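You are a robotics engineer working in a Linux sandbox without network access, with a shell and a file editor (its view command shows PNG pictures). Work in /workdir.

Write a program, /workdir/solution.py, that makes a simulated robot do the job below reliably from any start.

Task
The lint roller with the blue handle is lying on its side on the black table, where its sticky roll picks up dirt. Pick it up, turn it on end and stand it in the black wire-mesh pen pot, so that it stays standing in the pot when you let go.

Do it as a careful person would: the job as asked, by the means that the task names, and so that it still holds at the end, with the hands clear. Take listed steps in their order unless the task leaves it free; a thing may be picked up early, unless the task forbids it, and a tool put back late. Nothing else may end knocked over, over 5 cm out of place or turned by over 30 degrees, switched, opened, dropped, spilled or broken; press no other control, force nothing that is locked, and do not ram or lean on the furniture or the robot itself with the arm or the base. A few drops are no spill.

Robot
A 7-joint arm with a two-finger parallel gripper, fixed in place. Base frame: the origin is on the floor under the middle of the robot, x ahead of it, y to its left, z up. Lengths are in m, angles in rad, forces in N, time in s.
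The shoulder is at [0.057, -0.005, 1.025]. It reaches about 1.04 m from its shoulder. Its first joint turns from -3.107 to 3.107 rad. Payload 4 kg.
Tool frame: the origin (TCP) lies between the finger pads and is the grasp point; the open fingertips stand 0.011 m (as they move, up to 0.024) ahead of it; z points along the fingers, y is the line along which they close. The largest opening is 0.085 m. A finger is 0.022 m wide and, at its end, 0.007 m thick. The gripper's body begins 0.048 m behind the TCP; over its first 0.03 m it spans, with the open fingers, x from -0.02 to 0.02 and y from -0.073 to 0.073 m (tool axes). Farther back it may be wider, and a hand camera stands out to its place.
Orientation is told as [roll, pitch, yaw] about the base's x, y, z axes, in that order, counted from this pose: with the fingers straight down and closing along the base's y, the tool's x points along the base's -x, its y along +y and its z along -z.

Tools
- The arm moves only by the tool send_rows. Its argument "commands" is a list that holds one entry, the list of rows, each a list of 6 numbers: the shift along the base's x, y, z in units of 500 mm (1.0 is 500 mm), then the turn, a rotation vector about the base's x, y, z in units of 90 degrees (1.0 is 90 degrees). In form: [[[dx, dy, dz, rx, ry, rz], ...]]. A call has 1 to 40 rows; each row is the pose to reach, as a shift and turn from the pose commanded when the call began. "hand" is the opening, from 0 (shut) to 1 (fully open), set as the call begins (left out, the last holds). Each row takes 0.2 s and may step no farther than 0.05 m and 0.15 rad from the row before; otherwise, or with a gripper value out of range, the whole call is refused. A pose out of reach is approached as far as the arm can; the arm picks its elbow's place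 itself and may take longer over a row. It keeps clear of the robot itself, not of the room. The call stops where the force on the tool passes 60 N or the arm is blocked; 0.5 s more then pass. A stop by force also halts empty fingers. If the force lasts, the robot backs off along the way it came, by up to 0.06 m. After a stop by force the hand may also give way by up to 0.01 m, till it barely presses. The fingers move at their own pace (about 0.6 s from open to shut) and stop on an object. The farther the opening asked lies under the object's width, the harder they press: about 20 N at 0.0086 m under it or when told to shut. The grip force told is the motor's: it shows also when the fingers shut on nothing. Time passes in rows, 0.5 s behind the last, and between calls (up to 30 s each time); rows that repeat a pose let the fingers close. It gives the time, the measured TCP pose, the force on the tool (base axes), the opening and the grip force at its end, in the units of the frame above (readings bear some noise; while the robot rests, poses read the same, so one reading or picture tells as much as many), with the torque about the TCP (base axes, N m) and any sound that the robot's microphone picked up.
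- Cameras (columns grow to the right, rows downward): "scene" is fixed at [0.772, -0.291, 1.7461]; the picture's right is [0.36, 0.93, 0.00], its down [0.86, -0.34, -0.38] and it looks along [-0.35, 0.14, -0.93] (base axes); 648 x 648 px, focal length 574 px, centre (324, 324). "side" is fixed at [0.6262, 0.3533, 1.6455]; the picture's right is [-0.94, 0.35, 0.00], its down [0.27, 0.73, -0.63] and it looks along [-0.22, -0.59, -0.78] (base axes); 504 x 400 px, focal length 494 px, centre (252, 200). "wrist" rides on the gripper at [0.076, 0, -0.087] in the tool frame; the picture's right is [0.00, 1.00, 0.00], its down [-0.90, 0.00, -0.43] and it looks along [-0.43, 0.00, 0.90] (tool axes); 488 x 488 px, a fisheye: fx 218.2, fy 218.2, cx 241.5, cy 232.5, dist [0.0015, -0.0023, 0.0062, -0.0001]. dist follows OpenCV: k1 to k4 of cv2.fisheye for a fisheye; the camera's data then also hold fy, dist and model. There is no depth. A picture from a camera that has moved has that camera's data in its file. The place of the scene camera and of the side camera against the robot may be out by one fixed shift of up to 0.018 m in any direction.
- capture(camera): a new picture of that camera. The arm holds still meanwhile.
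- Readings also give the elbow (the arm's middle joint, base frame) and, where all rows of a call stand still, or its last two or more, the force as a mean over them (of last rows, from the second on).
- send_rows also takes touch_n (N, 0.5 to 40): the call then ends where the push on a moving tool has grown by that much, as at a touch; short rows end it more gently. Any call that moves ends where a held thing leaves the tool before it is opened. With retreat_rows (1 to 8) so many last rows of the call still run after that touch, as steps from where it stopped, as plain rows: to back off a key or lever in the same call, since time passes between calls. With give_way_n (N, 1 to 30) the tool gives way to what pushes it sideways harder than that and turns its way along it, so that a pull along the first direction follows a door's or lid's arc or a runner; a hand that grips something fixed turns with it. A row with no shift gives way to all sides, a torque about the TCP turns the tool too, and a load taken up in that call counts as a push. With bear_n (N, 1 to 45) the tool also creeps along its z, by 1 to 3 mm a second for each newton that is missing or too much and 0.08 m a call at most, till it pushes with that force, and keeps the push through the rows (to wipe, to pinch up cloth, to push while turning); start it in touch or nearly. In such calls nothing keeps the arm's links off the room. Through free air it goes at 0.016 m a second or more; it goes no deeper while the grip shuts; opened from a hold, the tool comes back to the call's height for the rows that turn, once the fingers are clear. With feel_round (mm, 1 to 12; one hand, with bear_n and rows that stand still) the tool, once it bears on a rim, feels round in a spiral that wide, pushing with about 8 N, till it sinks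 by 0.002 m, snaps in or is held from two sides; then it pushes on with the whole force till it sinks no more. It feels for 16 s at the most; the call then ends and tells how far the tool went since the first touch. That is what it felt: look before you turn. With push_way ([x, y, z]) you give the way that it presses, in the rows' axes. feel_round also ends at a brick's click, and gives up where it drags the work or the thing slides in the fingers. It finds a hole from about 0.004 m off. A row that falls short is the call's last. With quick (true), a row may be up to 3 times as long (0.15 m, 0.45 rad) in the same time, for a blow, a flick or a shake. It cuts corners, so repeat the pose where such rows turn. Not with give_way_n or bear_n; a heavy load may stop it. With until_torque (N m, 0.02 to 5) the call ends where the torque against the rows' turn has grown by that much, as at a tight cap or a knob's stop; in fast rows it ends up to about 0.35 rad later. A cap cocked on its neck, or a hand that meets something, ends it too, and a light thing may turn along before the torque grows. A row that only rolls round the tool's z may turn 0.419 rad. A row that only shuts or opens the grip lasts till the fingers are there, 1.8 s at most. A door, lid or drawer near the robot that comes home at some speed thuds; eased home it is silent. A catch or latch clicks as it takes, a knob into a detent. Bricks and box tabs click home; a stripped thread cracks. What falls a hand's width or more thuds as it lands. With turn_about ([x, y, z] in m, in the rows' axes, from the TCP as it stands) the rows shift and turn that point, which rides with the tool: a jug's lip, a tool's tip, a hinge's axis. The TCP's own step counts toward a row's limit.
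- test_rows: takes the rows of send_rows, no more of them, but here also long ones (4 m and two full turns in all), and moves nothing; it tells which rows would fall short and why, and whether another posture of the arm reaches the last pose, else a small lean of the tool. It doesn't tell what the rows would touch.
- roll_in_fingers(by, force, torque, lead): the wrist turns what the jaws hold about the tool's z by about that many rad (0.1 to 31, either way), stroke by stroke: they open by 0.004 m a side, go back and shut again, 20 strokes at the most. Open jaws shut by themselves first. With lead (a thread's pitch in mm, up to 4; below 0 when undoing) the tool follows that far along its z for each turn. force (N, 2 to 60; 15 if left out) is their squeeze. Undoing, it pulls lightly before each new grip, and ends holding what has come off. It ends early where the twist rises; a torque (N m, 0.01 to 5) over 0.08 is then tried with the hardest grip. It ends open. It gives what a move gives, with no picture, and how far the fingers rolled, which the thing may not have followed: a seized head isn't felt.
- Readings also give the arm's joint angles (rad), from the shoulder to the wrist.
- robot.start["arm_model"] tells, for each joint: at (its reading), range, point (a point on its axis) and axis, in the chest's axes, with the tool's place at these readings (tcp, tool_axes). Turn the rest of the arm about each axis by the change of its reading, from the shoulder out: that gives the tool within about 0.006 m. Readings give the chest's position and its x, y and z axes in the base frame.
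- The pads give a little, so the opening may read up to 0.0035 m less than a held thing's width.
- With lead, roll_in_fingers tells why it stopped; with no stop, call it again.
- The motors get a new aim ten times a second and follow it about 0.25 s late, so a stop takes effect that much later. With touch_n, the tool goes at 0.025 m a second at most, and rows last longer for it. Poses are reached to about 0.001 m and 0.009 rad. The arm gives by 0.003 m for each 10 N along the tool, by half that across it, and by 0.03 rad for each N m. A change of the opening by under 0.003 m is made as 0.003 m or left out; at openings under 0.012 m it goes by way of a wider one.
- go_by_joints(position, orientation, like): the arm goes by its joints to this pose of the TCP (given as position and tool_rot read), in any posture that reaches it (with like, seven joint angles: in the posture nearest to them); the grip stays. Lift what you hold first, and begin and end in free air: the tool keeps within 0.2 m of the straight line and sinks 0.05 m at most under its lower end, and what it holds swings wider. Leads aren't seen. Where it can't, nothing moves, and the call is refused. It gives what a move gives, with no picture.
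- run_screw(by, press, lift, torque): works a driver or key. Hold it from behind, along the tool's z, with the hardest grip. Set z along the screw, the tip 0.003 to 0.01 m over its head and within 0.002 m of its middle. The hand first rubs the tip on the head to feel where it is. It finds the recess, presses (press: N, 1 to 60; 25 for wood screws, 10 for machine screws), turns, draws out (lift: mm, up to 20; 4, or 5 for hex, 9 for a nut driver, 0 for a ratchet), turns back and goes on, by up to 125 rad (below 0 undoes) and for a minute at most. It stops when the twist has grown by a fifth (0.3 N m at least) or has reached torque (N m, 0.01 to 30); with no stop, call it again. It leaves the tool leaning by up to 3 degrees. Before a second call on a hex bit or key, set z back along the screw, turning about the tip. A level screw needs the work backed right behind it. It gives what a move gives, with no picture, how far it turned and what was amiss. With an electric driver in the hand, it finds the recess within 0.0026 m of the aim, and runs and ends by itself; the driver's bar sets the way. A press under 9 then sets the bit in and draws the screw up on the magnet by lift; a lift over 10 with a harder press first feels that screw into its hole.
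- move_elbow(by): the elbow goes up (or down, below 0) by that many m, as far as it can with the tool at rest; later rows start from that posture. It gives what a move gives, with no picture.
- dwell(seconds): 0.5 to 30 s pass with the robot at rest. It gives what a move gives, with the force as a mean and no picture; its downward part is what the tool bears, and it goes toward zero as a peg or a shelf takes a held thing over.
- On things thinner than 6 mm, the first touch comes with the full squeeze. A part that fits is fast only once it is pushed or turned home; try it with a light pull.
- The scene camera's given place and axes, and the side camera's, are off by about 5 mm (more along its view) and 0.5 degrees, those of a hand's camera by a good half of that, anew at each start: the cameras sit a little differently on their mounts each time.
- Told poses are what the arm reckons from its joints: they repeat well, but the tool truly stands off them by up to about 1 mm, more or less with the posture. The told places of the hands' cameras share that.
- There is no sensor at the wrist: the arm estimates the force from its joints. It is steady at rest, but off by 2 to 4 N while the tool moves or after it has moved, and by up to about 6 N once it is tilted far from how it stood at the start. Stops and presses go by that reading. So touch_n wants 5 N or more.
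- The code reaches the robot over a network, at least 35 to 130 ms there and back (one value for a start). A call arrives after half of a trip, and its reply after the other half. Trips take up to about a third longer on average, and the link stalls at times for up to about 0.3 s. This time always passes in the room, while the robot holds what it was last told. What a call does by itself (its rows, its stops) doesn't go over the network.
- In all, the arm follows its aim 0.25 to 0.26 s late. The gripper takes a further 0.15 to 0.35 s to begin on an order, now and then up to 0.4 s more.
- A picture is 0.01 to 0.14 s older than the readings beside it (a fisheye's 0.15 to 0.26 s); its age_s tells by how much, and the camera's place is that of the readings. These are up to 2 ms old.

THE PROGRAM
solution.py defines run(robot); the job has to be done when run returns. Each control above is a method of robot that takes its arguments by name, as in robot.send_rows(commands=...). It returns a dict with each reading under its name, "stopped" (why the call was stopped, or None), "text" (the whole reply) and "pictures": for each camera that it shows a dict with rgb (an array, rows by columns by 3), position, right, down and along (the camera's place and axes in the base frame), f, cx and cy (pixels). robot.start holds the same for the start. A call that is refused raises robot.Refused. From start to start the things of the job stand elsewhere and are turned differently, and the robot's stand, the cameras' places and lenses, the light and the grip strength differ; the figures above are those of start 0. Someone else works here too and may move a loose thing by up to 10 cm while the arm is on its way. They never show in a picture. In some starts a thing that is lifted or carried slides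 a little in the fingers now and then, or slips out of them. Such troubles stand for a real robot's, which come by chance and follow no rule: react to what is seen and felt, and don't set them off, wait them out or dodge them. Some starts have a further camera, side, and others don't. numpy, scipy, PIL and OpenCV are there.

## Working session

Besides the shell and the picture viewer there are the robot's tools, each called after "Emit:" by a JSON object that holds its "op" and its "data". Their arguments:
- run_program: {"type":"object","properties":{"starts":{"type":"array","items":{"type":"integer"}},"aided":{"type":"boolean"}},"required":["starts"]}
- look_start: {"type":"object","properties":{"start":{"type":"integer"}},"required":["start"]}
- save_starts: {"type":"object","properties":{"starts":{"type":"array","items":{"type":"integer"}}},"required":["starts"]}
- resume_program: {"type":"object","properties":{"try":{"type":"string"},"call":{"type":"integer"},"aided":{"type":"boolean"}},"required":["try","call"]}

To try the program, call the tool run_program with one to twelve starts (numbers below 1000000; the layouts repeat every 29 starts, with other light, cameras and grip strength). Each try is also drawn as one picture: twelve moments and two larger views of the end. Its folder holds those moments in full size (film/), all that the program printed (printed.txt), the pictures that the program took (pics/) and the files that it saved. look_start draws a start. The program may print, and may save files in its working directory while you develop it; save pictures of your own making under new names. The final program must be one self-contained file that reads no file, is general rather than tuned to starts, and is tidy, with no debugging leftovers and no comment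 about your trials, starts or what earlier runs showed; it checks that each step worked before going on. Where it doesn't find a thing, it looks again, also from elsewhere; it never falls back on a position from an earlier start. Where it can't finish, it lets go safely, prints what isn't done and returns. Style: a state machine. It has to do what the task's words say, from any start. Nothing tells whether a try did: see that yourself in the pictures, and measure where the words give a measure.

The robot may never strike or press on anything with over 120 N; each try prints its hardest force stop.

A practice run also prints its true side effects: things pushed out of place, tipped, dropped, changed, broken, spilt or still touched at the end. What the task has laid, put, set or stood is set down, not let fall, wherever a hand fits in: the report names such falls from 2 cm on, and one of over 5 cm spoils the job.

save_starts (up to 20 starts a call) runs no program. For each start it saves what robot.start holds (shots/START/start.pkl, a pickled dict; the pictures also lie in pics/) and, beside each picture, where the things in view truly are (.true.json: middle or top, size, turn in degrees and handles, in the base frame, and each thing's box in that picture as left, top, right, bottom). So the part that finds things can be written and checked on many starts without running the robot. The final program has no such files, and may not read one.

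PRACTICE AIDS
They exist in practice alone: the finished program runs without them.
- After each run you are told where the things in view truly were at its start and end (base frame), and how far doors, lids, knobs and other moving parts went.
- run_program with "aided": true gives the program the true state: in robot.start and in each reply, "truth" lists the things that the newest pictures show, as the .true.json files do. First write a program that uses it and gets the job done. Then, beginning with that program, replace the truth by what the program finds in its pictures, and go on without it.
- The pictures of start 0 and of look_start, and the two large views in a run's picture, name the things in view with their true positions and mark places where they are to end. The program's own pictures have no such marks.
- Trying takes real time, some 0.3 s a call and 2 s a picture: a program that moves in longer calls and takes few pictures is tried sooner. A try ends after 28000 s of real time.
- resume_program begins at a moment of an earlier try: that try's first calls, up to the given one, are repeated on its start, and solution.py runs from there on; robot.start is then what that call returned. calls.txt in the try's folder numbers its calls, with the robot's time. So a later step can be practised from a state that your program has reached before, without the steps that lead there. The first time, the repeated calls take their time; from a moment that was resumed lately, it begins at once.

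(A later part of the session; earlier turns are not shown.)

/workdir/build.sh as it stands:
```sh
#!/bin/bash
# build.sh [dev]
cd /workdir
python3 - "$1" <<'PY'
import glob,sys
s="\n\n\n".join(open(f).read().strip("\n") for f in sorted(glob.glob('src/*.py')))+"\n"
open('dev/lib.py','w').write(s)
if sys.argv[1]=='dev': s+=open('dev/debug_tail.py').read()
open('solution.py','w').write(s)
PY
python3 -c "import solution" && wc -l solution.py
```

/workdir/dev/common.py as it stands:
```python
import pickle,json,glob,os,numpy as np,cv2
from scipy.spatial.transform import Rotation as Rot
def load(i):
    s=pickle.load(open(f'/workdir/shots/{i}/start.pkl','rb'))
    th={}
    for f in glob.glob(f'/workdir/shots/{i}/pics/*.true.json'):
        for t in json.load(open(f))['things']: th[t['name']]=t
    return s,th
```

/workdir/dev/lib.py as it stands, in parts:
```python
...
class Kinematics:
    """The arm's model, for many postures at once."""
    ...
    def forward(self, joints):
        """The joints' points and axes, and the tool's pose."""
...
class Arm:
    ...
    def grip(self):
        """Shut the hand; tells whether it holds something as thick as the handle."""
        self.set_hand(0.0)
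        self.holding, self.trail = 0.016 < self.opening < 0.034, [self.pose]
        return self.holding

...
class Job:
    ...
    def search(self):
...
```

Emit:
{"op": "run_program", "data": {"starts": [289,290,291,292,293,294,296,297,299,300,301,302]}}

```text
start 289: the program ran to its end; ended at 90 s after 58 calls; force stops 0; side effects: none; picture: runs/026_start289/film.png
truly, at the start (base frame, m): lint roller middle [0.796, -0.184, 0.786], turned 136.0 degrees; pen pot middle [0.55, -0.031, 0.809], turned 133.0 degrees
truly, at the end (base frame, m): lint roller middle [0.551, -0.03, 0.872], turned -127.0 degrees; pen pot middle [0.55, -0.031, 0.809], turned 133.0 degrees; sticky roll middle [0.551, -0.03, 0.818], turned to 2.9 degrees (shut 0.0, open 360.0); wave transfer middle [0.815, 0.145, 0.76], its own corners [[0.77, 0.199, 0.76], [0.761, 0.099, 0.76], [0.86, 0.091, 0.76], [0.869, 0.19, 0.76]], 100% lying open; flower transfer middle [0.82, 0.27, 0.76], its own corners [[0.765, 0.314, 0.76], [0.776, 0.215, 0.76], [0.875, 0.225, 0.76], [0.865, 0.325, 0.76]], 100% lying open
truly, parts that move: sticky roll turns from 0 (shut) to 360 (open) degrees: 0 at the start, 0 to 3.3 on the way, 2.9 at the end
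Done: the lint roller stands in the pen pot.
surv appr insp insp appr insp take rela lay_ appr insp take lift upen carr alig lowe seat rele veri t 90.1

start 290: the program ran to its end; ended at 65 s after 41 calls; force stops 0; side effects: none; picture: runs/026_start290/film.png
truly, at the start (base frame, m): lint roller middle [0.753, -0.159, 0.786], turned 52.0 degrees; pen pot middle [0.446, -0.014, 0.809], turned -127.0 degrees
truly, at the end (base frame, m): lint roller middle [0.445, -0.017, 0.872], turned 76.0 degrees; pen pot middle [0.446, -0.014, 0.809], turned -127.0 degrees; sticky roll middle [0.445, -0.017, 0.818], turned to -0.5 degrees (shut 0.0, open 360.0); wave transfer middle [0.765, 0.145, 0.76], its own corners [[0.72, 0.199, 0.76], [0.711, 0.099, 0.76], [0.81, 0.091, 0.76], [0.819, 0.19, 0.76]], 100% lying open; flower transfer middle [0.77, 0.27, 0.76], its own corners [[0.715, 0.314, 0.76], [0.726, 0.215, 0.76], [0.825, 0.225, 0.76], [0.815, 0.325, 0.76]], 100% lying open
truly, parts that move: sticky roll turns from 0 (shut) to 360 (open) degrees: 0 at the start, -0.5 to 0.1 on the way, -0.5 at the end
Done: the lint roller stands in the pen pot.
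surv appr insp insp appr insp take lift upen carr alig alig lowe seat rele veri t 64.5

start 291: the program ran to its end; ended at 61 s after 44 calls; force stops 0; side effects: none; picture: runs/026_start291/film.png
truly, at the start (base frame, m): lint roller middle [-0.041, -0.753, 0.786], turned -167.0 degrees; pen pot middle [0.201, -0.471, 0.809], turned -50.0 degrees; flower transfer middle [0.32, -0.62, 0.76], its own corners [[0.364, -0.565, 0.76], [0.265, -0.576, 0.76], [0.276, -0.675, 0.76], [0.375, -0.664, 0.76]], 100% lying open; wave transfer middle [0.195, -0.615, 0.76], its own corners [[0.249, -0.57, 0.76], [0.15, -0.561, 0.76], [0.141, -0.66, 0.76], [0.24, -0.669, 0.76]], 100% lying open
truly, at the end (base frame, m): lint roller middle [0.206, -0.471, 0.872], turned 115.0 degrees; pen pot middle [0.201, -0.471, 0.809], turned -50.0 degrees; sticky roll middle [0.206, -0.471, 0.818], turned to 13.2 degrees (shut 0.0, open 360.0); wave transfer middle [0.195, -0.615, 0.76], its own corners [[0.249, -0.57, 0.76], [0.15, -0.561, 0.76], [0.141, -0.66, 0.76], [0.24, -0.669, 0.76]], 100% lying open; flower transfer middle [0.32, -0.62, 0.76], its own corners [[0.364, -0.565, 0.76], [0.265, -0.576, 0.76], [0.276, -0.675, 0.76], [0.375, -0.664, 0.76]], 100% lying open; blank fabric patch middle [0.265, -0.735, 0.761], its own corners [[0.307, -0.692, 0.761], [0.217, -0.698, 0.761], [0.223, -0.778, 0.761], [0.313, -0.772, 0.761]], 100% lying open
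truly, parts that move: sticky roll turns from 0 (shut) to 360 (open) degrees: 0.1 at the start, 0.1 to 14 on the way, 13.2 at the end
Done: the lint roller stands in the pen pot.
surv appr insp insp appr insp take lift upen carr alig alig lowe seat rele veri t 60.6

start 292: the program ran to its end; ended at 125 s after 76 calls; force stops 0; side effects: none; picture: runs/026_start292/film.png
truly, at the start (base frame, m): lint roller middle [0.796, -0.168, 0.786], turned 126.0 degrees; pen pot middle [0.614, 0.098, 0.809], turned -71.0 degrees
truly, at the end (base frame, m): lint roller middle [0.613, 0.099, 0.872], turned 74.0 degrees; pen pot middle [0.614, 0.098, 0.809], turned -71.0 degrees; sticky roll middle [0.613, 0.099, 0.818], turned to 8.5 degrees (shut 0.0, open 360.0); wave transfer middle [0.765, 0.145, 0.76], its own corners [[0.72, 0.199, 0.76], [0.711, 0.099, 0.76], [0.81, 0.091, 0.76], [0.819, 0.19, 0.76]], 100% lying open; flower transfer middle [0.77, 0.27, 0.76], its own corners [[0.715, 0.314, 0.76], [0.726, 0.215, 0.76], [0.825, 0.225, 0.76], [0.815, 0.325, 0.76]], 100% lying open; blank fabric patch middle [0.885, 0.215, 0.761], its own corners [[0.842, 0.257, 0.761], [0.848, 0.167, 0.761], [0.928, 0.173, 0.761], [0.922, 0.262, 0.761]], 100% lying open; blank photo plate middle [0.8, 0.42, 0.761], turned -87.0 degrees
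truly, parts that move: sticky roll turns from 0 (shut) to 360 (open) degrees: 0 at the start, 0 to 9.9 on the way, 8.5 at the end
Done: the lint roller stands in the pen pot.
surv appr insp insp take rela lay_ appr insp take lift upen reco surv appr insp take lift upen carr alig alig lowe seat rele veri t 125.2

start 293: the program ran to its end; ended at 64 s after 36 calls; force stops 0; side effects: none; picture: runs/026_start293/film.png
truly, at the start (base frame, m): lint roller middle [0.718, 0.111, 0.786], turned 116.0 degrees; pen pot middle [0.299, 0.227, 0.809], turned -106.0 degrees; wave transfer middle [0.565, 0.345, 0.76], its own corners [[0.52, 0.399, 0.76], [0.511, 0.3, 0.76], [0.61, 0.291, 0.76], [0.619, 0.39, 0.76]], 100% lying open; flower transfer middle [0.57, 0.47, 0.76], its own corners [[0.515, 0.514, 0.76], [0.526, 0.415, 0.76], [0.625, 0.426, 0.76], [0.614, 0.525, 0.76]], 100% lying open
truly, at the end (base frame, m): lint roller middle [0.297, 0.229, 0.872], turned 25.0 degrees; pen pot middle [0.299, 0.227, 0.809], turned -106.0 degrees; sticky roll middle [0.297, 0.229, 0.818], turned to -7.3 degrees (shut 0.0, open 360.0); wave transfer middle [0.565, 0.345, 0.76], its own corners [[0.52, 0.399, 0.76], [0.511, 0.3, 0.76], [0.61, 0.291, 0.76], [0.619, 0.39, 0.76]], 100% lying open
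truly, parts that move: sticky roll turns from 0 (shut) to 360 (open) degrees: 0 at the start, -7.3 to 0 on the way, -7.3 at the end
Done: the lint roller stands in the pen pot.
surv appr insp insp take lift upen carr alig lowe seat rele veri t 64.2

start 294: the program ran to its end; ended at 227 s after 172 calls; force stops 0; side effects: none; picture: runs/026_start294/film.png
truly, at the start (base frame, m): lint roller middle [0.82, 0.087, 0.786], turned 104.0 degrees; pen pot middle [0.639, -0.111, 0.809], turned 13.0 degrees
truly, at the end (base frame, m): lint roller middle [1.224, -0.352, 0.788], turned 44.0 degrees; pen pot middle [0.639, -0.111, 0.809], turned 13.0 degrees
truly, parts that move: sticky roll turns from 0 (shut) to 360 (open) degrees: 0 at the start, -49.8 to 0 on the way, -49.8 at the end
Not done: the lint roller is not seen standing in the pen pot (no success in finding the roller and the pot).
surv appr insp insp appr insp take lift reco surv sear surv appr sear surv appr sear surv sear surv sear surv appr sear surv sear surv appr insp sear surv appr sear surv appr sear surv appr sear surv appr sear surv sear surv appr sear surv appr sear surv sear surv sear surv appr sear surv sear surv sear surv appr sear surv appr sear surv sear surv appr sear surv sear surv appr sear surv appr sear surv sear surv sear give t 227.4

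start 296: the program ran to its end; ended at 83 s after 64 calls; force stops 0; side effects: none; picture: runs/026_start296/film.png
truly, at the start (base frame, m): lint roller middle [0.765, 0.021, 0.786], turned 74.0 degrees; pen pot middle [0.592, -0.138, 0.809], turned 115.0 degrees; wave transfer middle [0.715, 0.145, 0.76], its own corners [[0.67, 0.199, 0.76], [0.661, 0.099, 0.76], [0.76, 0.091, 0.76], [0.769, 0.19, 0.76]], 100% lying open; flower transfer middle [0.72, 0.27, 0.76], its own corners [[0.665, 0.314, 0.76], [0.676, 0.215, 0.76], [0.775, 0.225, 0.76], [0.765, 0.325, 0.76]], 100% lying open; sticky roll middle [0.78, 0.073, 0.786], turned to 0.0 degrees (shut 0.0, open 360.0)
truly, at the end (base frame, m): lint roller middle [0.59, -0.137, 0.872], turned -125.0 degrees; pen pot middle [0.592, -0.138, 0.809], turned 115.0 degrees; sticky roll middle [0.59, -0.137, 0.818], turned to 0.4 degrees (shut 0.0, open 360.0); wave transfer middle [0.715, 0.145, 0.76], its own corners [[0.67, 0.199, 0.76], [0.661, 0.099, 0.76], [0.76, 0.091, 0.76], [0.769, 0.19, 0.76]], 100% lying open; flower transfer middle [0.72, 0.27, 0.76], its own corners [[0.665, 0.314, 0.76], [0.676, 0.215, 0.76], [0.775, 0.225, 0.76], [0.765, 0.325, 0.76]], 100% lying open; blank fabric patch middle [0.835, 0.215, 0.761], its own corners [[0.792, 0.257, 0.761], [0.798, 0.167, 0.761], [0.878, 0.173, 0.761], [0.872, 0.263, 0.761]], 100% lying open
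truly, parts that move: sticky roll turns from 0 (shut) to 360 (open) degrees: 0 at the start, 0 to 0.8 on the way, 0.4 at the end
Done: the lint roller stands in the pen pot.
surv appr insp insp appr insp take lift reco surv appr insp take lift upen carr alig alig lowe seat rele veri t 83.0

start 297: the program ran to its end; ended at 85 s after 59 calls; force stops 0; side effects: none; picture: runs/026_start297/film.png
truly, at the start (base frame, m): lint roller middle [0.865, -0.084, 0.786], turned 91.0 degrees; pen pot middle [0.475, -0.084, 0.809], turned -131.0 degrees
truly, at the end (base frame, m): lint roller middle [0.473, -0.086, 0.872], turned -5.0 degrees; pen pot middle [0.475, -0.084, 0.809], turned -131.0 degrees; sticky roll middle [0.473, -0.086, 0.818], turned to -1.2 degrees (shut 0.0, open 360.0); wave transfer middle [0.765, 0.145, 0.76], its own corners [[0.72, 0.199, 0.76], [0.711, 0.1, 0.76], [0.81, 0.091, 0.76], [0.819, 0.19, 0.76]], 100% lying open
truly, parts that move: sticky roll turns from 0 (shut) to 360 (open) degrees: 0 at the start, -2.9 to 0 on the way, -1.2 at the end
Done: the lint roller stands in the pen pot.
surv appr insp insp appr insp take rela lay_ appr insp take lift upen carr alig alig lowe seat rele veri t 85.4

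start 299: the program ran to its end; ended at 74 s after 39 calls; force stops 0; side effects: none; picture: runs/026_start299/film.png
truly, at the start (base frame, m): lint roller middle [0.755, -0.216, 0.786], turned 28.0 degrees; pen pot middle [0.543, -0.083, 0.809], turned -129.0 degrees
truly, at the end (base frame, m): lint roller middle [0.542, -0.083, 0.872], turned -66.0 degrees; pen pot middle [0.543, -0.083, 0.809], turned -129.0 degrees; sticky roll middle [0.542, -0.083, 0.818], turned to 4.4 degrees (shut 0.0, open 360.0); wave transfer middle [0.815, 0.145, 0.76], its own corners [[0.77, 0.199, 0.76], [0.761, 0.099, 0.76], [0.86, 0.091, 0.76], [0.869, 0.19, 0.76]], 100% lying open
truly, parts that move: sticky roll turns from 0 (shut) to 360 (open) degrees: 0 at the start, -1.4 to 4.8 on the way, 4.4 at the end
Done: the lint roller stands in the pen pot.
surv appr insp insp take lift upen carr alig alig lowe seat rele veri t 73.8

start 300: the program ran to its end; ended at 74 s after 37 calls; force stops 0; side effects: none; picture: runs/026_start300/film.png
truly, at the start (base frame, m): lint roller middle [0.692, 0.11, 0.786], turned 139.0 degrees; pen pot middle [0.461, -0.099, 0.809], turned -38.0 degrees
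truly, at the end (base frame, m): lint roller middle [0.46, -0.103, 0.872], turned 64.0 degrees; pen pot middle [0.461, -0.099, 0.809], turned -38.0 degrees; sticky roll middle [0.46, -0.103, 0.818], turned to -2.3 degrees (shut 0.0, open 360.0); wave transfer middle [0.765, 0.145, 0.76], its own corners [[0.72, 0.199, 0.76], [0.711, 0.099, 0.76], [0.81, 0.091, 0.76], [0.819, 0.19, 0.76]], 100% lying open
truly, parts that move: sticky roll turns from 0 (shut) to 360 (open) degrees: 0 at the start, -2.4 to 0 on the way, -2.3 at the end
Done: the lint roller stands in the pen pot.
surv appr insp insp take lift upen carr alig lowe seat rele veri t 73.7

start 301: the program ran to its end; ended at 89 s after 57 calls; force stops 0; side effects: none; picture: runs/026_start301/film.png
truly, at the start (base frame, m): lint roller middle [0.851, 0.014, 0.786], turned -129.0 degrees; pen pot middle [0.526, -0.065, 0.809], turned -150.0 degrees
truly, at the end (base frame, m): lint roller middle [0.525, -0.063, 0.872], turned 31.0 degrees; pen pot middle [0.526, -0.065, 0.809], turned -150.0 degrees; sticky roll middle [0.525, -0.063, 0.818], turned to 3.0 degrees (shut 0.0, open 360.0)
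truly, parts that move: sticky roll turns from 0 (shut) to 360 (open) degrees: 0 at the start, -1 to 3 on the way, 3 at the end
Done: the lint roller stands in the pen pot.
surv appr insp insp take rela lay_ appr insp take lift upen carr alig alig lowe seat rele veri t 88.8

start 302: the program ran to its end; ended at 86 s after 56 calls; force stops 0; side effects: none; picture: runs/026_start302/film.png
truly, at the start (base frame, m): lint roller middle [0.76, -0.093, 0.786], turned -147.0 degrees; pen pot middle [0.595, 0.03, 0.809], turned 169.0 degrees
truly, at the end (base frame, m): lint roller middle [0.593, 0.031, 0.872], turned -102.0 degrees; pen pot middle [0.595, 0.03, 0.809], turned 169.0 degrees; sticky roll middle [0.593, 0.031, 0.818], turned to -0.1 degrees (shut 0.0, open 360.0); wave transfer middle [0.815, 0.195, 0.76], its own corners [[0.77, 0.249, 0.76], [0.761, 0.149, 0.76], [0.86, 0.141, 0.76], [0.869, 0.24, 0.76]], 100% lying open
truly, parts that move: sticky roll turns from 0 (shut) to 360 (open) degrees: 0 at the start, -1.3 to 0 on the way, -0.1 at the end
Done: the lint roller stands in the pen pot.
surv appr insp insp take rela lay_ appr insp take lift upen carr alig alig lowe seat rele veri t 86.1
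```

```bash
cd /workdir && sed -n '/^TAKE/,$p' runs/026_start294/trace.txt | head -60 | sed 's/ q \[[^]]*\]//' | cut -c1-170; ls runs/026_start294/film; ls runs/026_start294/pics | grep png | head -30 | tr '\n' ' '
```

```text
TAKE lean 35 bank -25 face 1 pot 1
   #13 send_rows 5 {'hand': 0.49411764705882355} t 21.4 p [ 0.788 -0.014  0.962] F [0.9, -1.2, 0.7] w 0.042 0.0  
   #14 send_rows 8 {} t 23.6 p [0.815 0.016 0.832] F [0.3, -2.4, 1.5] w 0.042 0.0  
      find_resting_roller wrist [0.821 0.084 0.786] [-0.241  0.971  0.   ]
      find_pot wrist None score 0.14 at [0.692 0.014]
      find_pot scene ok score 0.35 at [ 0.629 -0.103]
   #17 send_rows 11 {'touch_n': 8} t 27.2 p [0.824 0.044 0.798] F [1.3, -2.1, 0.9] w 0.042 0.0  
   #18 send_rows 5 {'hand': 0.0} t 29.5 p [0.824 0.044 0.798] F [1.3, -2.3, 0.8] w 0.0223 32.4  
      find_held_roller station -38.5 lean 33.8 side -0.1 off -13.5
LIFT 
   #20 send_rows 9 {} t 32.3 p [0.815 0.046 0.917] F [0.6, -1.2, -0.2] w 0.0 26.2 stopped in row 9: the held thing left the tool; the commanded pose is now the measured o
RECOVER 
   #21 send_rows 5 {'hand': 0.49411764705882355} t 34.4 p [0.815 0.046 0.917] F [1.5, -1.8, 0.2] w 0.0424 0.0  
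   #22 send_rows 6 {} t 36.2 p [0.807 0.02  0.947] F [-0.7, -0.7, 0.1] w 0.0424 0.1  
   #23 send_rows 10 {} t 38.9 p [0.766 0.031 1.07 ] F [1.4, -0.6, -1.4] w 0.0424 0.1  
   #24 dwell  {} t 41.0 p [0.766 0.031 1.07 ] F [1.6, -0.4, -1.3] w 0.0424 0.0  
SURVEY 
      find_resting_roller scene None
      find_resting_roller side None
      find_resting_roller wrist None
      find_pot scene ok score 0.34 at [ 0.629 -0.103]
      find_pot wrist None score 0.17 at [ 0.634 -0.008]
      find_potted_roller scene None
      find_potted_roller side None
      find_potted_roller wrist None
SEARCH 
   #28 go_by_joints  {} t 45.5 p [ 0.579 -0.213  1.063] F [1.7, -1.2, 0.1] w 0.0424 0.2  
SURVEY 
      find_resting_roller scene None
      find_resting_roller side None
      find_resting_roller wrist [ 1.235 -0.358  0.786] [0.734 0.679 0.   ]
      find_pot scene ok score 0.87 at [ 0.629 -0.103]
      find_pot wrist ok score 0.69 at [ 0.638 -0.111]
      find_resting_roller wrist [ 1.235 -0.358  0.786] [0.734 0.679 0.   ]
APPROACH 
SEARCH 
   #32 send_rows 3 {} t 48.5 p [ 0.579 -0.213  1.07 ] F [0.1, -0.5, -0.4] w 0.0424 0.0  
   #33 go_by_joints  {} t 50.6 p [ 0.664 -0.194  1.063] F [-0.5, -0.3, -0.3] w 0.0424 0.0  
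SURVEY 
      find_resting_roller scene None
      find_resting_roller side None
      find_resting_roller wrist [ 1.235 -0.359  0.786] [0.73  0.683 0.   ]
      find_pot scene ok score 0.87 at [ 0.628 -0.103]
      find_pot wrist ok score 0.76 at [ 0.637 -0.111]
      find_resting_roller wrist [ 1.235 -0.359  0.786] [0.73  0.683 0.   ]
APPROACH 
SEARCH 
   #37 send_rows 3 {} t 53.7 p [ 0.664 -0.193  1.071] F [1.5, -0.7, -0.6] w 0.0424 0.0  
   #38 go_by_joints  {} t 56.9 p [0.603 0.355 1.063] F [1.1, -2.9, 0.3] w 0.0424 0.0  
SURVEY 
      find_resting_roller scene None
      find_resting_roller side None
      find_resting_roller wrist None
      find_pot scene ok score 0.87 at [ 0.628 -0.103]
      find_pot wrist None score 0.00 at [ 0.483 -0.265]
      find_potted_roller scene None
      find_potted_roller side None
      find_potted_roller wrist None
SEARCH 
   #42 send_rows 3 {} t 59.6 p [0.604 0.354 1.07 ] F [0.8, -1.7, -2.0] w 0.0424 0.1  
00_0s.png
01_17s.png
02_41s.png
03_57s.png
04_73s.png
05_90s.png
06_110s.png
07_126s.png
08_150s.png
09_173s.png
10_200s.png
11_227s.png
000_scene.png 000_side.png 000_wrist.png 004_wrist.png 007_wrist.png 010_wrist.png 011_scene.png 014_wrist.png 015_scene.png 018_wrist.png 019_scene.png 023_wrist.png 030_scene.png 031_side.png 032_wrist.png 034_scene.png 035_side.png 036_wrist.png 039_scene.png 040_side.png 041_wrist.png 045_scene.png 046_side.png 047_wrist.png 051_scene.png 052_side.png 053_wrist.png 056_scene.png 057_side.png 058_wrist.png 
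```

View /workdir/runs/026_start294/film.png

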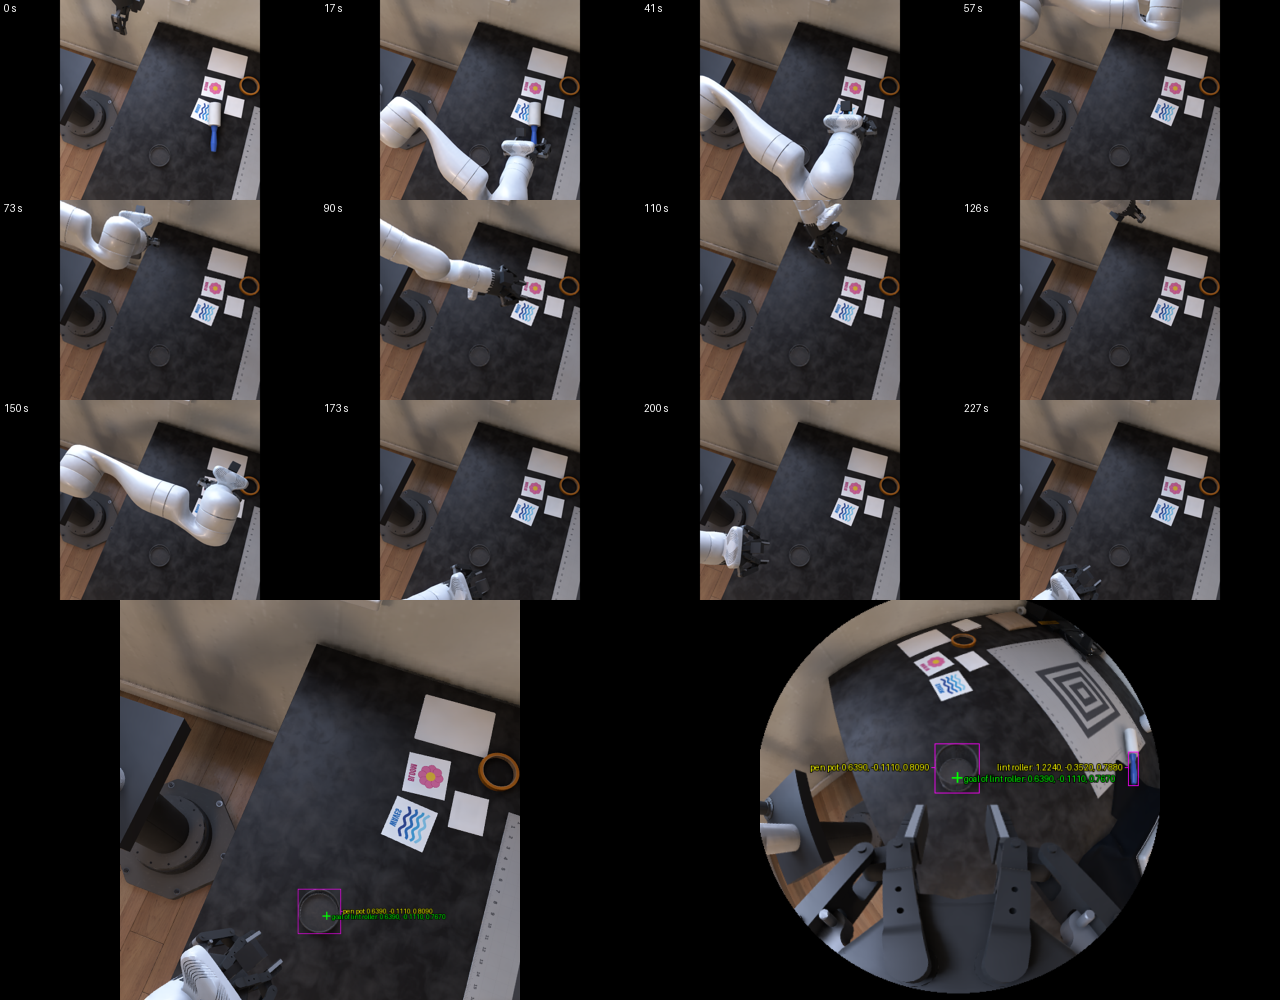

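```bash
cd /workdir && cat dev/landings.py | head -40; cat > solution.py <<'E'
import numpy as np
def run(robot):
    def show(tag,r):
        t={}
        for cam in ('wrist','scene'):
            c=robot.capture(camera=cam)
            t.update({x['name']:x for x in c.get('truth') or []})
        print(tag,r['time_s'],r['position'],r['grip_width'],[(t[k]['centre'],t[k].get('yaw')) for k in ('lint roller',) if k in t])
    show('start',robot.start)
    for k in range(12):
        show(k,robot.dwell(seconds=0.5))
E
```

```text
import glob,re,sys,numpy as np
vec=lambda s:np.array([float(x) for x in s.split()])
for f in sorted(glob.glob('runs/01[2-9]*/trace.txt')+glob.glob('runs/0[2-9]*/trace.txt')):
    L=open(f).read().split('\n'); pot=None
    for l in L[::-1]:
        m=re.search(r'find_pot wrist ok score \S+ at \[([^\]]*)\]',l)
        if m: pot=vec(m.group(1)); break
    for i,l in enumerate(L):
        if 'left the tool' in l:
            p=vec(re.search(r' p \[([^\]]*)\]',l).group(1))
            for k in L[i:]:
                m=re.search(r'find_resting_roller \w+ \[([^\]]*)\] \[([^\]]*)\]',k)
                if m:
                    c,a=vec(m.group(1)),vec(m.group(2)); s=np.linspace(-.108,.108,28)
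                    d=np.linalg.norm(c[:2]+s[:,None]*a[:2]-pot,axis=1)-.04-np.where(s>0,.026,.013)
                    print(f[5:-10],'tcp z %.3f tcp-pot %.2f  moved %.2f  gap to pot %.3f'%(p[2],np.linalg.norm(p[:2]-pot),np.linalg.norm(c[:2]-p[:2]),d.min()),'standing' if a[2]<-.9 else '', 'reach %.2f'%np.linalg.norm(c[:2]-[.057,0])); break
```

Emit:
{"op": "resume_program", "data": {"try": "026_start294", "call": 20, "aided": true}}

```text
start 294: the program ran to its end; ended at 51 s after 38 calls; force stops 0; side effects: none; picture: runs/027_start294/film.png
truly, at the start (base frame, m): lint roller middle [0.82, 0.087, 0.786], turned 104.0 degrees; pen pot middle [0.639, -0.111, 0.809], turned 13.0 degrees
truly, at the end (base frame, m): lint roller middle [1.224, -0.352, 0.788], turned 44.0 degrees; pen pot middle [0.639, -0.111, 0.809], turned 13.0 degrees; wave transfer middle [0.765, 0.145, 0.76], its own corners [[0.72, 0.199, 0.76], [0.711, 0.099, 0.76], [0.81, 0.091, 0.76], [0.819, 0.19, 0.76]], 100% lying open; blank fabric patch middle [0.885, 0.215, 0.761], its own corners [[0.842, 0.257, 0.761], [0.848, 0.167, 0.761], [0.928, 0.173, 0.761], [0.922, 0.262, 0.761]], 100% lying open; flower transfer middle [0.77, 0.27, 0.76], its own corners [[0.715, 0.314, 0.76], [0.726, 0.215, 0.76], [0.825, 0.225, 0.76], [0.815, 0.325, 0.76]], 100% lying open; heat tape roll middle [0.925, 0.335, 0.767], turned -90.0 degrees; blank photo plate middle [0.8, 0.42, 0.761], turned -87.0 degrees; craft mat middle [1.203, -0.062, 0.761], turned -90.0 degrees
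truly, parts that move: sticky roll turns from 0 (shut) to 360 (open) degrees: 0 at the start, -49.9 to 0 on the way, -49.9 at the end
start 32.3 [0.815, 0.0461, 0.9172] 0.0 [([0.983, -0.105, 0.788], 44.0)]
0 33.8 [0.8153, 0.0461, 0.9173] 0.0 [([1.116, -0.242, 0.788], 44.0)]
1 35.2 [0.8153, 0.0461, 0.9174] 0.0 [([1.188, -0.315, 0.788], 44.0)]
2 36.7 [0.8153, 0.0461, 0.9174] 0.0 [([1.222, -0.351, 0.788], 44.0)]
3 38.2 [0.8153, 0.0461, 0.9174] 0.0 [([1.224, -0.352, 0.788], 44.0)]
4 39.6 [0.8153, 0.0461, 0.9174] 0.0 [([1.224, -0.352, 0.788], 44.0)]
5 41.1 [0.8153, 0.0461, 0.9174] 0.0 [([1.224, -0.352, 0.788], 44.0)]
6 42.6 [0.8153, 0.0461, 0.9174] 0.0 [([1.224, -0.352, 0.788], 44.0)]
7 44.1 [0.8153, 0.0461, 0.9174] 0.0 [([1.224, -0.352, 0.788], 44.0)]
8 45.6 [0.8153, 0.0461, 0.9174] 0.0 [([1.224, -0.352, 0.788], 44.0)]
9 47.1 [0.8153, 0.0461, 0.9174] 0.0 [([1.224, -0.352, 0.788], 44.0)]
10 48.6 [0.8153, 0.0461, 0.9174] 0.0 [([1.224, -0.352, 0.788], 44.0)]
11 50.1 [0.8153, 0.0461, 0.9174] 0.0 [([1.224, -0.352, 0.788], 44.0)]
```

```bash
cd /workdir && cat > dev/landings2.py <<'E'
import glob,re,sys,numpy as np
vec=lambda s:np.array([float(x) for x in s.split()])
rows=[]
for f in sorted(glob.glob('runs/*/trace.txt')):
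    if int(f.split('/')[1][:3])<9: continue
    L=open(f).read().split('\n'); state=None; grip=None; r0=None
    for i,l in enumerate(L):
        m=re.match(r'^([A-Z_]+) ',l)
        if m: state=m.group(1)
        m=re.match(r'TAKE lean (\S+) bank (\S+) face (\S+)',l)
        if m: grip=[int(float(x)) for x in m.groups()]
        m=re.search(r'find_resting_roller \w+ \[([^\]]*)\] \[([^\]]*)\]',l)
        if m: r0=vec(m.group(1)),vec(m.group(2))
        if 'left the tool' in l:
            p=vec(re.search(r' p \[([^\]]*)\]',l).group(1)); n=re.search(r'send_rows (\d+)',l).group(1); k=re.search(r'in row (\d+)',l); k=k.group(1) if k else n
            for q in L[i:]:
                m=re.search(r'find_resting_roller \w+ \[([^\]]*)\] \[([^\]]*)\]',q)
                if m:
                    c,a=vec(m.group(1)),vec(m.group(2)); d=c[:2]-p[:2]; 
                    lat=abs(a[0]*d[1]-a[1]*d[0]); dh=(np.degrees(np.arctan2(a[1],a[0])-np.arctan2(r0[1][1],r0[1][0]))+180)%360-180
                    rows.append((state,abs(grip[1]),p[2],'%s %s lean %d bank %d row %s/%s h %.0f lateral %.0f turn %.0f %s'%(f[5:-10].replace('_start',':'),state[:4],grip[0],grip[1],k,n,100*(p[2]-.79),100*lat,dh,'standing' if a[2]<-.9 else ''))); break
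for r in sorted(rows): print(r[3])
E
python3 dev/landings2.py
```

```text
012:203 CARR lean 35 bank 0 row 8/34 h 12 lateral 0 turn -2 
013:0 CARR lean 35 bank 0 row 9/33 h 12 lateral 3 turn 13 
013:0 CARR lean 35 bank 0 row 6/33 h 12 lateral 2 turn 4 
012:203 CARR lean 35 bank 0 row 16/34 h 16 lateral 8 turn 4 
014:237 CARR lean 35 bank 0 row 19/22 h 16 lateral 2 turn -21 
016:240 CARR lean 35 bank 0 row 13/23 h 18 lateral 0 turn 58 standing
016:248 CARR lean 35 bank 0 row 14/34 h 19 lateral 1 turn -6 
013:6 CARR lean 35 bank 0 row 11/19 h 19 lateral 2 turn 10 
012:203 CARR lean 35 bank 0 row 14/34 h 20 lateral 0 turn 8 
012:203 CARR lean 35 bank 0 row 18/20 h 20 lateral 1 turn -164 
013:12 CARR lean 35 bank 0 row 12/20 h 21 lateral 0 turn 86 standing
016:246 CARR lean 35 bank 0 row 13/20 h 22 lateral 0 turn -24 standing
016:247 CARR lean 35 bank 0 row 13/20 h 23 lateral 0 turn -74 standing
012:219 CARR lean 35 bank 0 row 16/20 h 23 lateral 3 turn -26 
011:9 CARR lean 35 bank 10 row 1/11 h 21 lateral 0 turn 0 standing
012:203 CARR lean 35 bank 10 row 24/34 h 22 lateral 3 turn 12 
012:203 CARR lean 30 bank -15 row 7/21 h 18 lateral 1 turn -18 
013:3 CARR lean 35 bank -25 row 21/33 h 10 lateral 0 turn -60 
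020:269 LIFT lean 35 bank 0 row 6/6 h 6 lateral 1 turn -1 
020:269 LIFT lean 35 bank 0 row 6/6 h 6 lateral 1 turn 0 
016:241 LIFT lean 35 bank 0 row 5/9 h 6 lateral 1 turn 1 
020:269 LIFT lean 35 bank 0 row 6/6 h 6 lateral 1 turn -0 
012:202 LIFT lean 35 bank 0 row 6/6 h 7 lateral 0 turn -0 
011:9 LIFT lean 35 bank 0 row 6/9 h 8 lateral 2 turn -1 
013:0 LIFT lean 35 bank 0 row 7/9 h 10 lateral 2 turn 1 
026:296 LIFT lean 35 bank 0 row 8/9 h 11 lateral 1 turn 1 
020:219 LIFT lean 35 bank 5 row 9/9 h 12 lateral 1 turn 1 
012:203 LIFT lean 35 bank 10 row 5/6 h 6 lateral 0 turn -1 
024:298 LIFT lean 35 bank 10 row 6/9 h 8 lateral 0 turn 2 
024:298 LIFT lean 35 bank 10 row 7/9 h 9 lateral 1 turn 1 
014:228 LIFT lean 35 bank -10 row 7/9 h 11 lateral 1 turn 2 
026:294 LIFT lean 35 bank -25 row 9/9 h 13 lateral 58 turn -61 
024:295 LIFT lean 25 bank 25 row 9/9 h 13 lateral 4 turn -6 
020:252 RELA lean -15 bank -15 row 9/19 h 2 lateral 4 turn -31 
020:269 RELA lean 0 bank 20 row 7/22 h 2 lateral 4 turn 2 
016:240 RELA lean 0 bank 20 row 17/18 h 2 lateral 3 turn 46 
024:295 RELA lean -20 bank 20 row 22/33 h 7 lateral 3 turn 52 
020:269 UPEN lean 35 bank 0 row 7/32 h 8 lateral 1 turn 2 
024:237 UPEN lean 30 bank 0 row 11/27 h 12 lateral 0 turn 16 
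020:269 UPEN lean 35 bank 0 row 11/32 h 13 lateral 1 turn -10 
026:292 UPEN lean 35 bank 0 row 8/26 h 14 lateral 0 turn 1 
024:270 UPEN lean 35 bank 0 row 14/31 h 14 lateral 1 turn 12 
020:264 UPEN lean 35 bank 0 row 17/25 h 14 lateral 18 turn -35 
020:253 UPEN lean 35 bank 0 row 13/29 h 14 lateral 1 turn 6 
020:255 UPEN lean 35 bank 0 row 19/25 h 14 lateral 21 turn 40 
025:284 UPEN lean 35 bank 0 row 8/21 h 15 lateral 1 turn -9 
020:263 UPEN lean 35 bank 0 row 13/27 h 17 lateral 9 turn -80 
024:298 UPEN lean 35 bank 0 row 15/19 h 18 lateral 3 turn -25 
025:284 UPEN lean 35 bank 0 row 16/20 h 20 lateral 3 turn -25 
020:203 UPEN lean 35 bank 0 row 13/29 h 20 lateral 2 turn 3 
020:269 UPEN lean 35 bank 0 row 19/19 h 21 lateral 5 turn 160 
024:237 UPEN lean 35 bank 0 row 23/25 h 22 lateral 1 turn -20 
024:272 UPEN lean 35 bank 0 row 28/28 h 23 lateral 1 turn 32 
020:219 UPEN lean 35 bank 5 row 7/29 h 10 lateral 1 turn -1 
020:255 UPEN lean 35 bank -25 row 15/32 h 23 lateral 6 turn 25 
024:295 UPEN lean 25 bank 25 row 28/28 h 24 lateral 0 turn 150 
```

```bash
cd /workdir && ./build.sh dev >/dev/null; cat > dev/landings3.py <<'E'
from common import *
import re,sys
exec(open('lib.py').read())
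vec=lambda s:np.array([float(x) for x in s.split()])
rows=[];KK={}
for f in sorted(glob.glob('../runs/*/trace.txt')):
    run,st=map(int,re.search(r'runs/(\d+)_start(\d+)',f).groups())
    if run<9: continue
    L=open(f).read().split('\n'); state=None
    for i,l in enumerate(L):
        m=re.match(r'^([A-Z_]+) ',l)
        if m: state=m.group(1)
        if 'left the tool' in l:
            K=KK.setdefault(st%29,None) or Kinematics(load(st%29)[0]);KK[st%29]=K
            p=vec(re.search(r' p \[([^\]]*)\]',l).group(1)); q=vec(re.search(r' q \[([^\]]*)\]',l).group(1))
            T=K.forward(q[None])[2].tool[0]; ax=T@np.array([np.cos(.6),0,np.sin(.6)])
            for k in L[i:]:
                m=re.search(r'find_resting_roller \w+ \[([^\]]*)\] \[([^\]]*)\]',k)
                if m:
                    c,a=vec(m.group(1)),vec(m.group(2)); d=c[:2]-p[:2]
                    rows.append((abs(np.degrees(np.arcsin(T[2,1]))),'%d:%d %s h %.0f pitch %.0f lat %.0f%s'%(run,st,state[:4],100*(p[2]-.79),np.degrees(np.arcsin(-ax[2])),100*abs(a[0]*d[1]-a[1]*d[0]),' st' if a[2]<-.9 else ''))); break
print(' | '.join('T%.0f %s'%r for r in sorted(rows) if 'RELA' not in r[1]))
E
cd dev && python3 landings3.py; cd ..; grep -h '^TAKE' runs/02[0-9]_*/trace.txt | grep 'pot 1' | awk '{b=$5<0?-$5:$5; c[b]++} END{for(k in c) print "bank",k,c[k]}' | sort -k2 -n | tr '\n' ';'
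```

```text
T0 16:247 CARR h 23 pitch 89 lat 0 st | T0 11:9 LIFT h 8 pitch -0 lat 2 | T0 12:219 CARR h 23 pitch 89 lat 3 | T0 24:237 UPEN h 22 pitch 90 lat 1 | T0 13:12 CARR h 21 pitch 89 lat 0 st | T0 12:203 CARR h 18 pitch 89 lat 1 | T0 20:269 LIFT h 6 pitch -1 lat 1 | T0 20:269 LIFT h 6 pitch -1 lat 1 | T0 16:241 LIFT h 6 pitch -1 lat 1 | T0 24:295 UPEN h 24 pitch 80 lat 0 | T0 16:240 CARR h 18 pitch 90 lat 0 st | T0 11:9 CARR h 21 pitch 90 lat 0 st | T0 13:0 LIFT h 10 pitch -1 lat 2 | T1 12:203 CARR h 22 pitch 88 lat 3 | T1 24:272 UPEN h 23 pitch 89 lat 1 | T1 12:202 LIFT h 7 pitch -1 lat 0 | T1 16:246 CARR h 22 pitch 85 lat 0 st | T1 20:269 LIFT h 6 pitch -0 lat 1 | T1 26:296 LIFT h 11 pitch -1 lat 1 | T2 25:284 UPEN h 20 pitch 86 lat 3 | T2 26:292 UPEN h 14 pitch 8 lat 0 | T2 12:203 CARR h 12 pitch 13 lat 0 | T3 12:203 CARR h 20 pitch 62 lat 1 | T3 16:248 CARR h 19 pitch 41 lat 1 | T4 13:0 CARR h 12 pitch -1 lat 2 | T4 20:269 UPEN h 8 pitch 9 lat 1 | T5 20:219 UPEN h 10 pitch 12 lat 1 | T5 12:203 CARR h 16 pitch 47 lat 8 | T5 20:253 UPEN h 14 pitch 38 lat 1 | T5 20:219 LIFT h 12 pitch -1 lat 1 | T6 12:203 CARR h 20 pitch 36 lat 0 | T6 20:203 UPEN h 20 pitch 36 lat 2 | T8 13:6 CARR h 19 pitch 32 lat 2 | T10 20:269 UPEN h 13 pitch 18 lat 1 | T10 24:298 LIFT h 8 pitch -1 lat 0 | T10 12:203 LIFT h 6 pitch -0 lat 0 | T10 14:228 LIFT h 11 pitch -1 lat 1 | T10 24:298 LIFT h 9 pitch -1 lat 1 | T10 24:270 UPEN h 14 pitch 35 lat 1 | T11 14:237 CARR h 16 pitch 58 lat 2 | T11 25:284 UPEN h 15 pitch 9 lat 1 | T12 13:0 CARR h 12 pitch -1 lat 3 | T16 24:298 UPEN h 18 pitch 39 lat 3 | T17 24:237 UPEN h 12 pitch 3 lat 0 | T17 20:269 UPEN h 21 pitch 46 lat 5 | T24 20:255 UPEN h 23 pitch 37 lat 6 | T25 24:295 LIFT h 13 pitch 9 lat 4 | T25 26:294 LIFT h 13 pitch -1 lat 58 | T29 20:263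 UPEN h 17 pitch 59 lat 9 | T32 13:3 CARR h 10 pitch -0 lat 0 | T36 20:264 UPEN h 14 pitch 22 lat 18 | T55 20:255 UPEN h 14 pitch 7 lat 21
bank 0 48;bank 5 9;bank 10 4;bank 15 1;bank 20 1;bank 25 11;bank 60 1;
```

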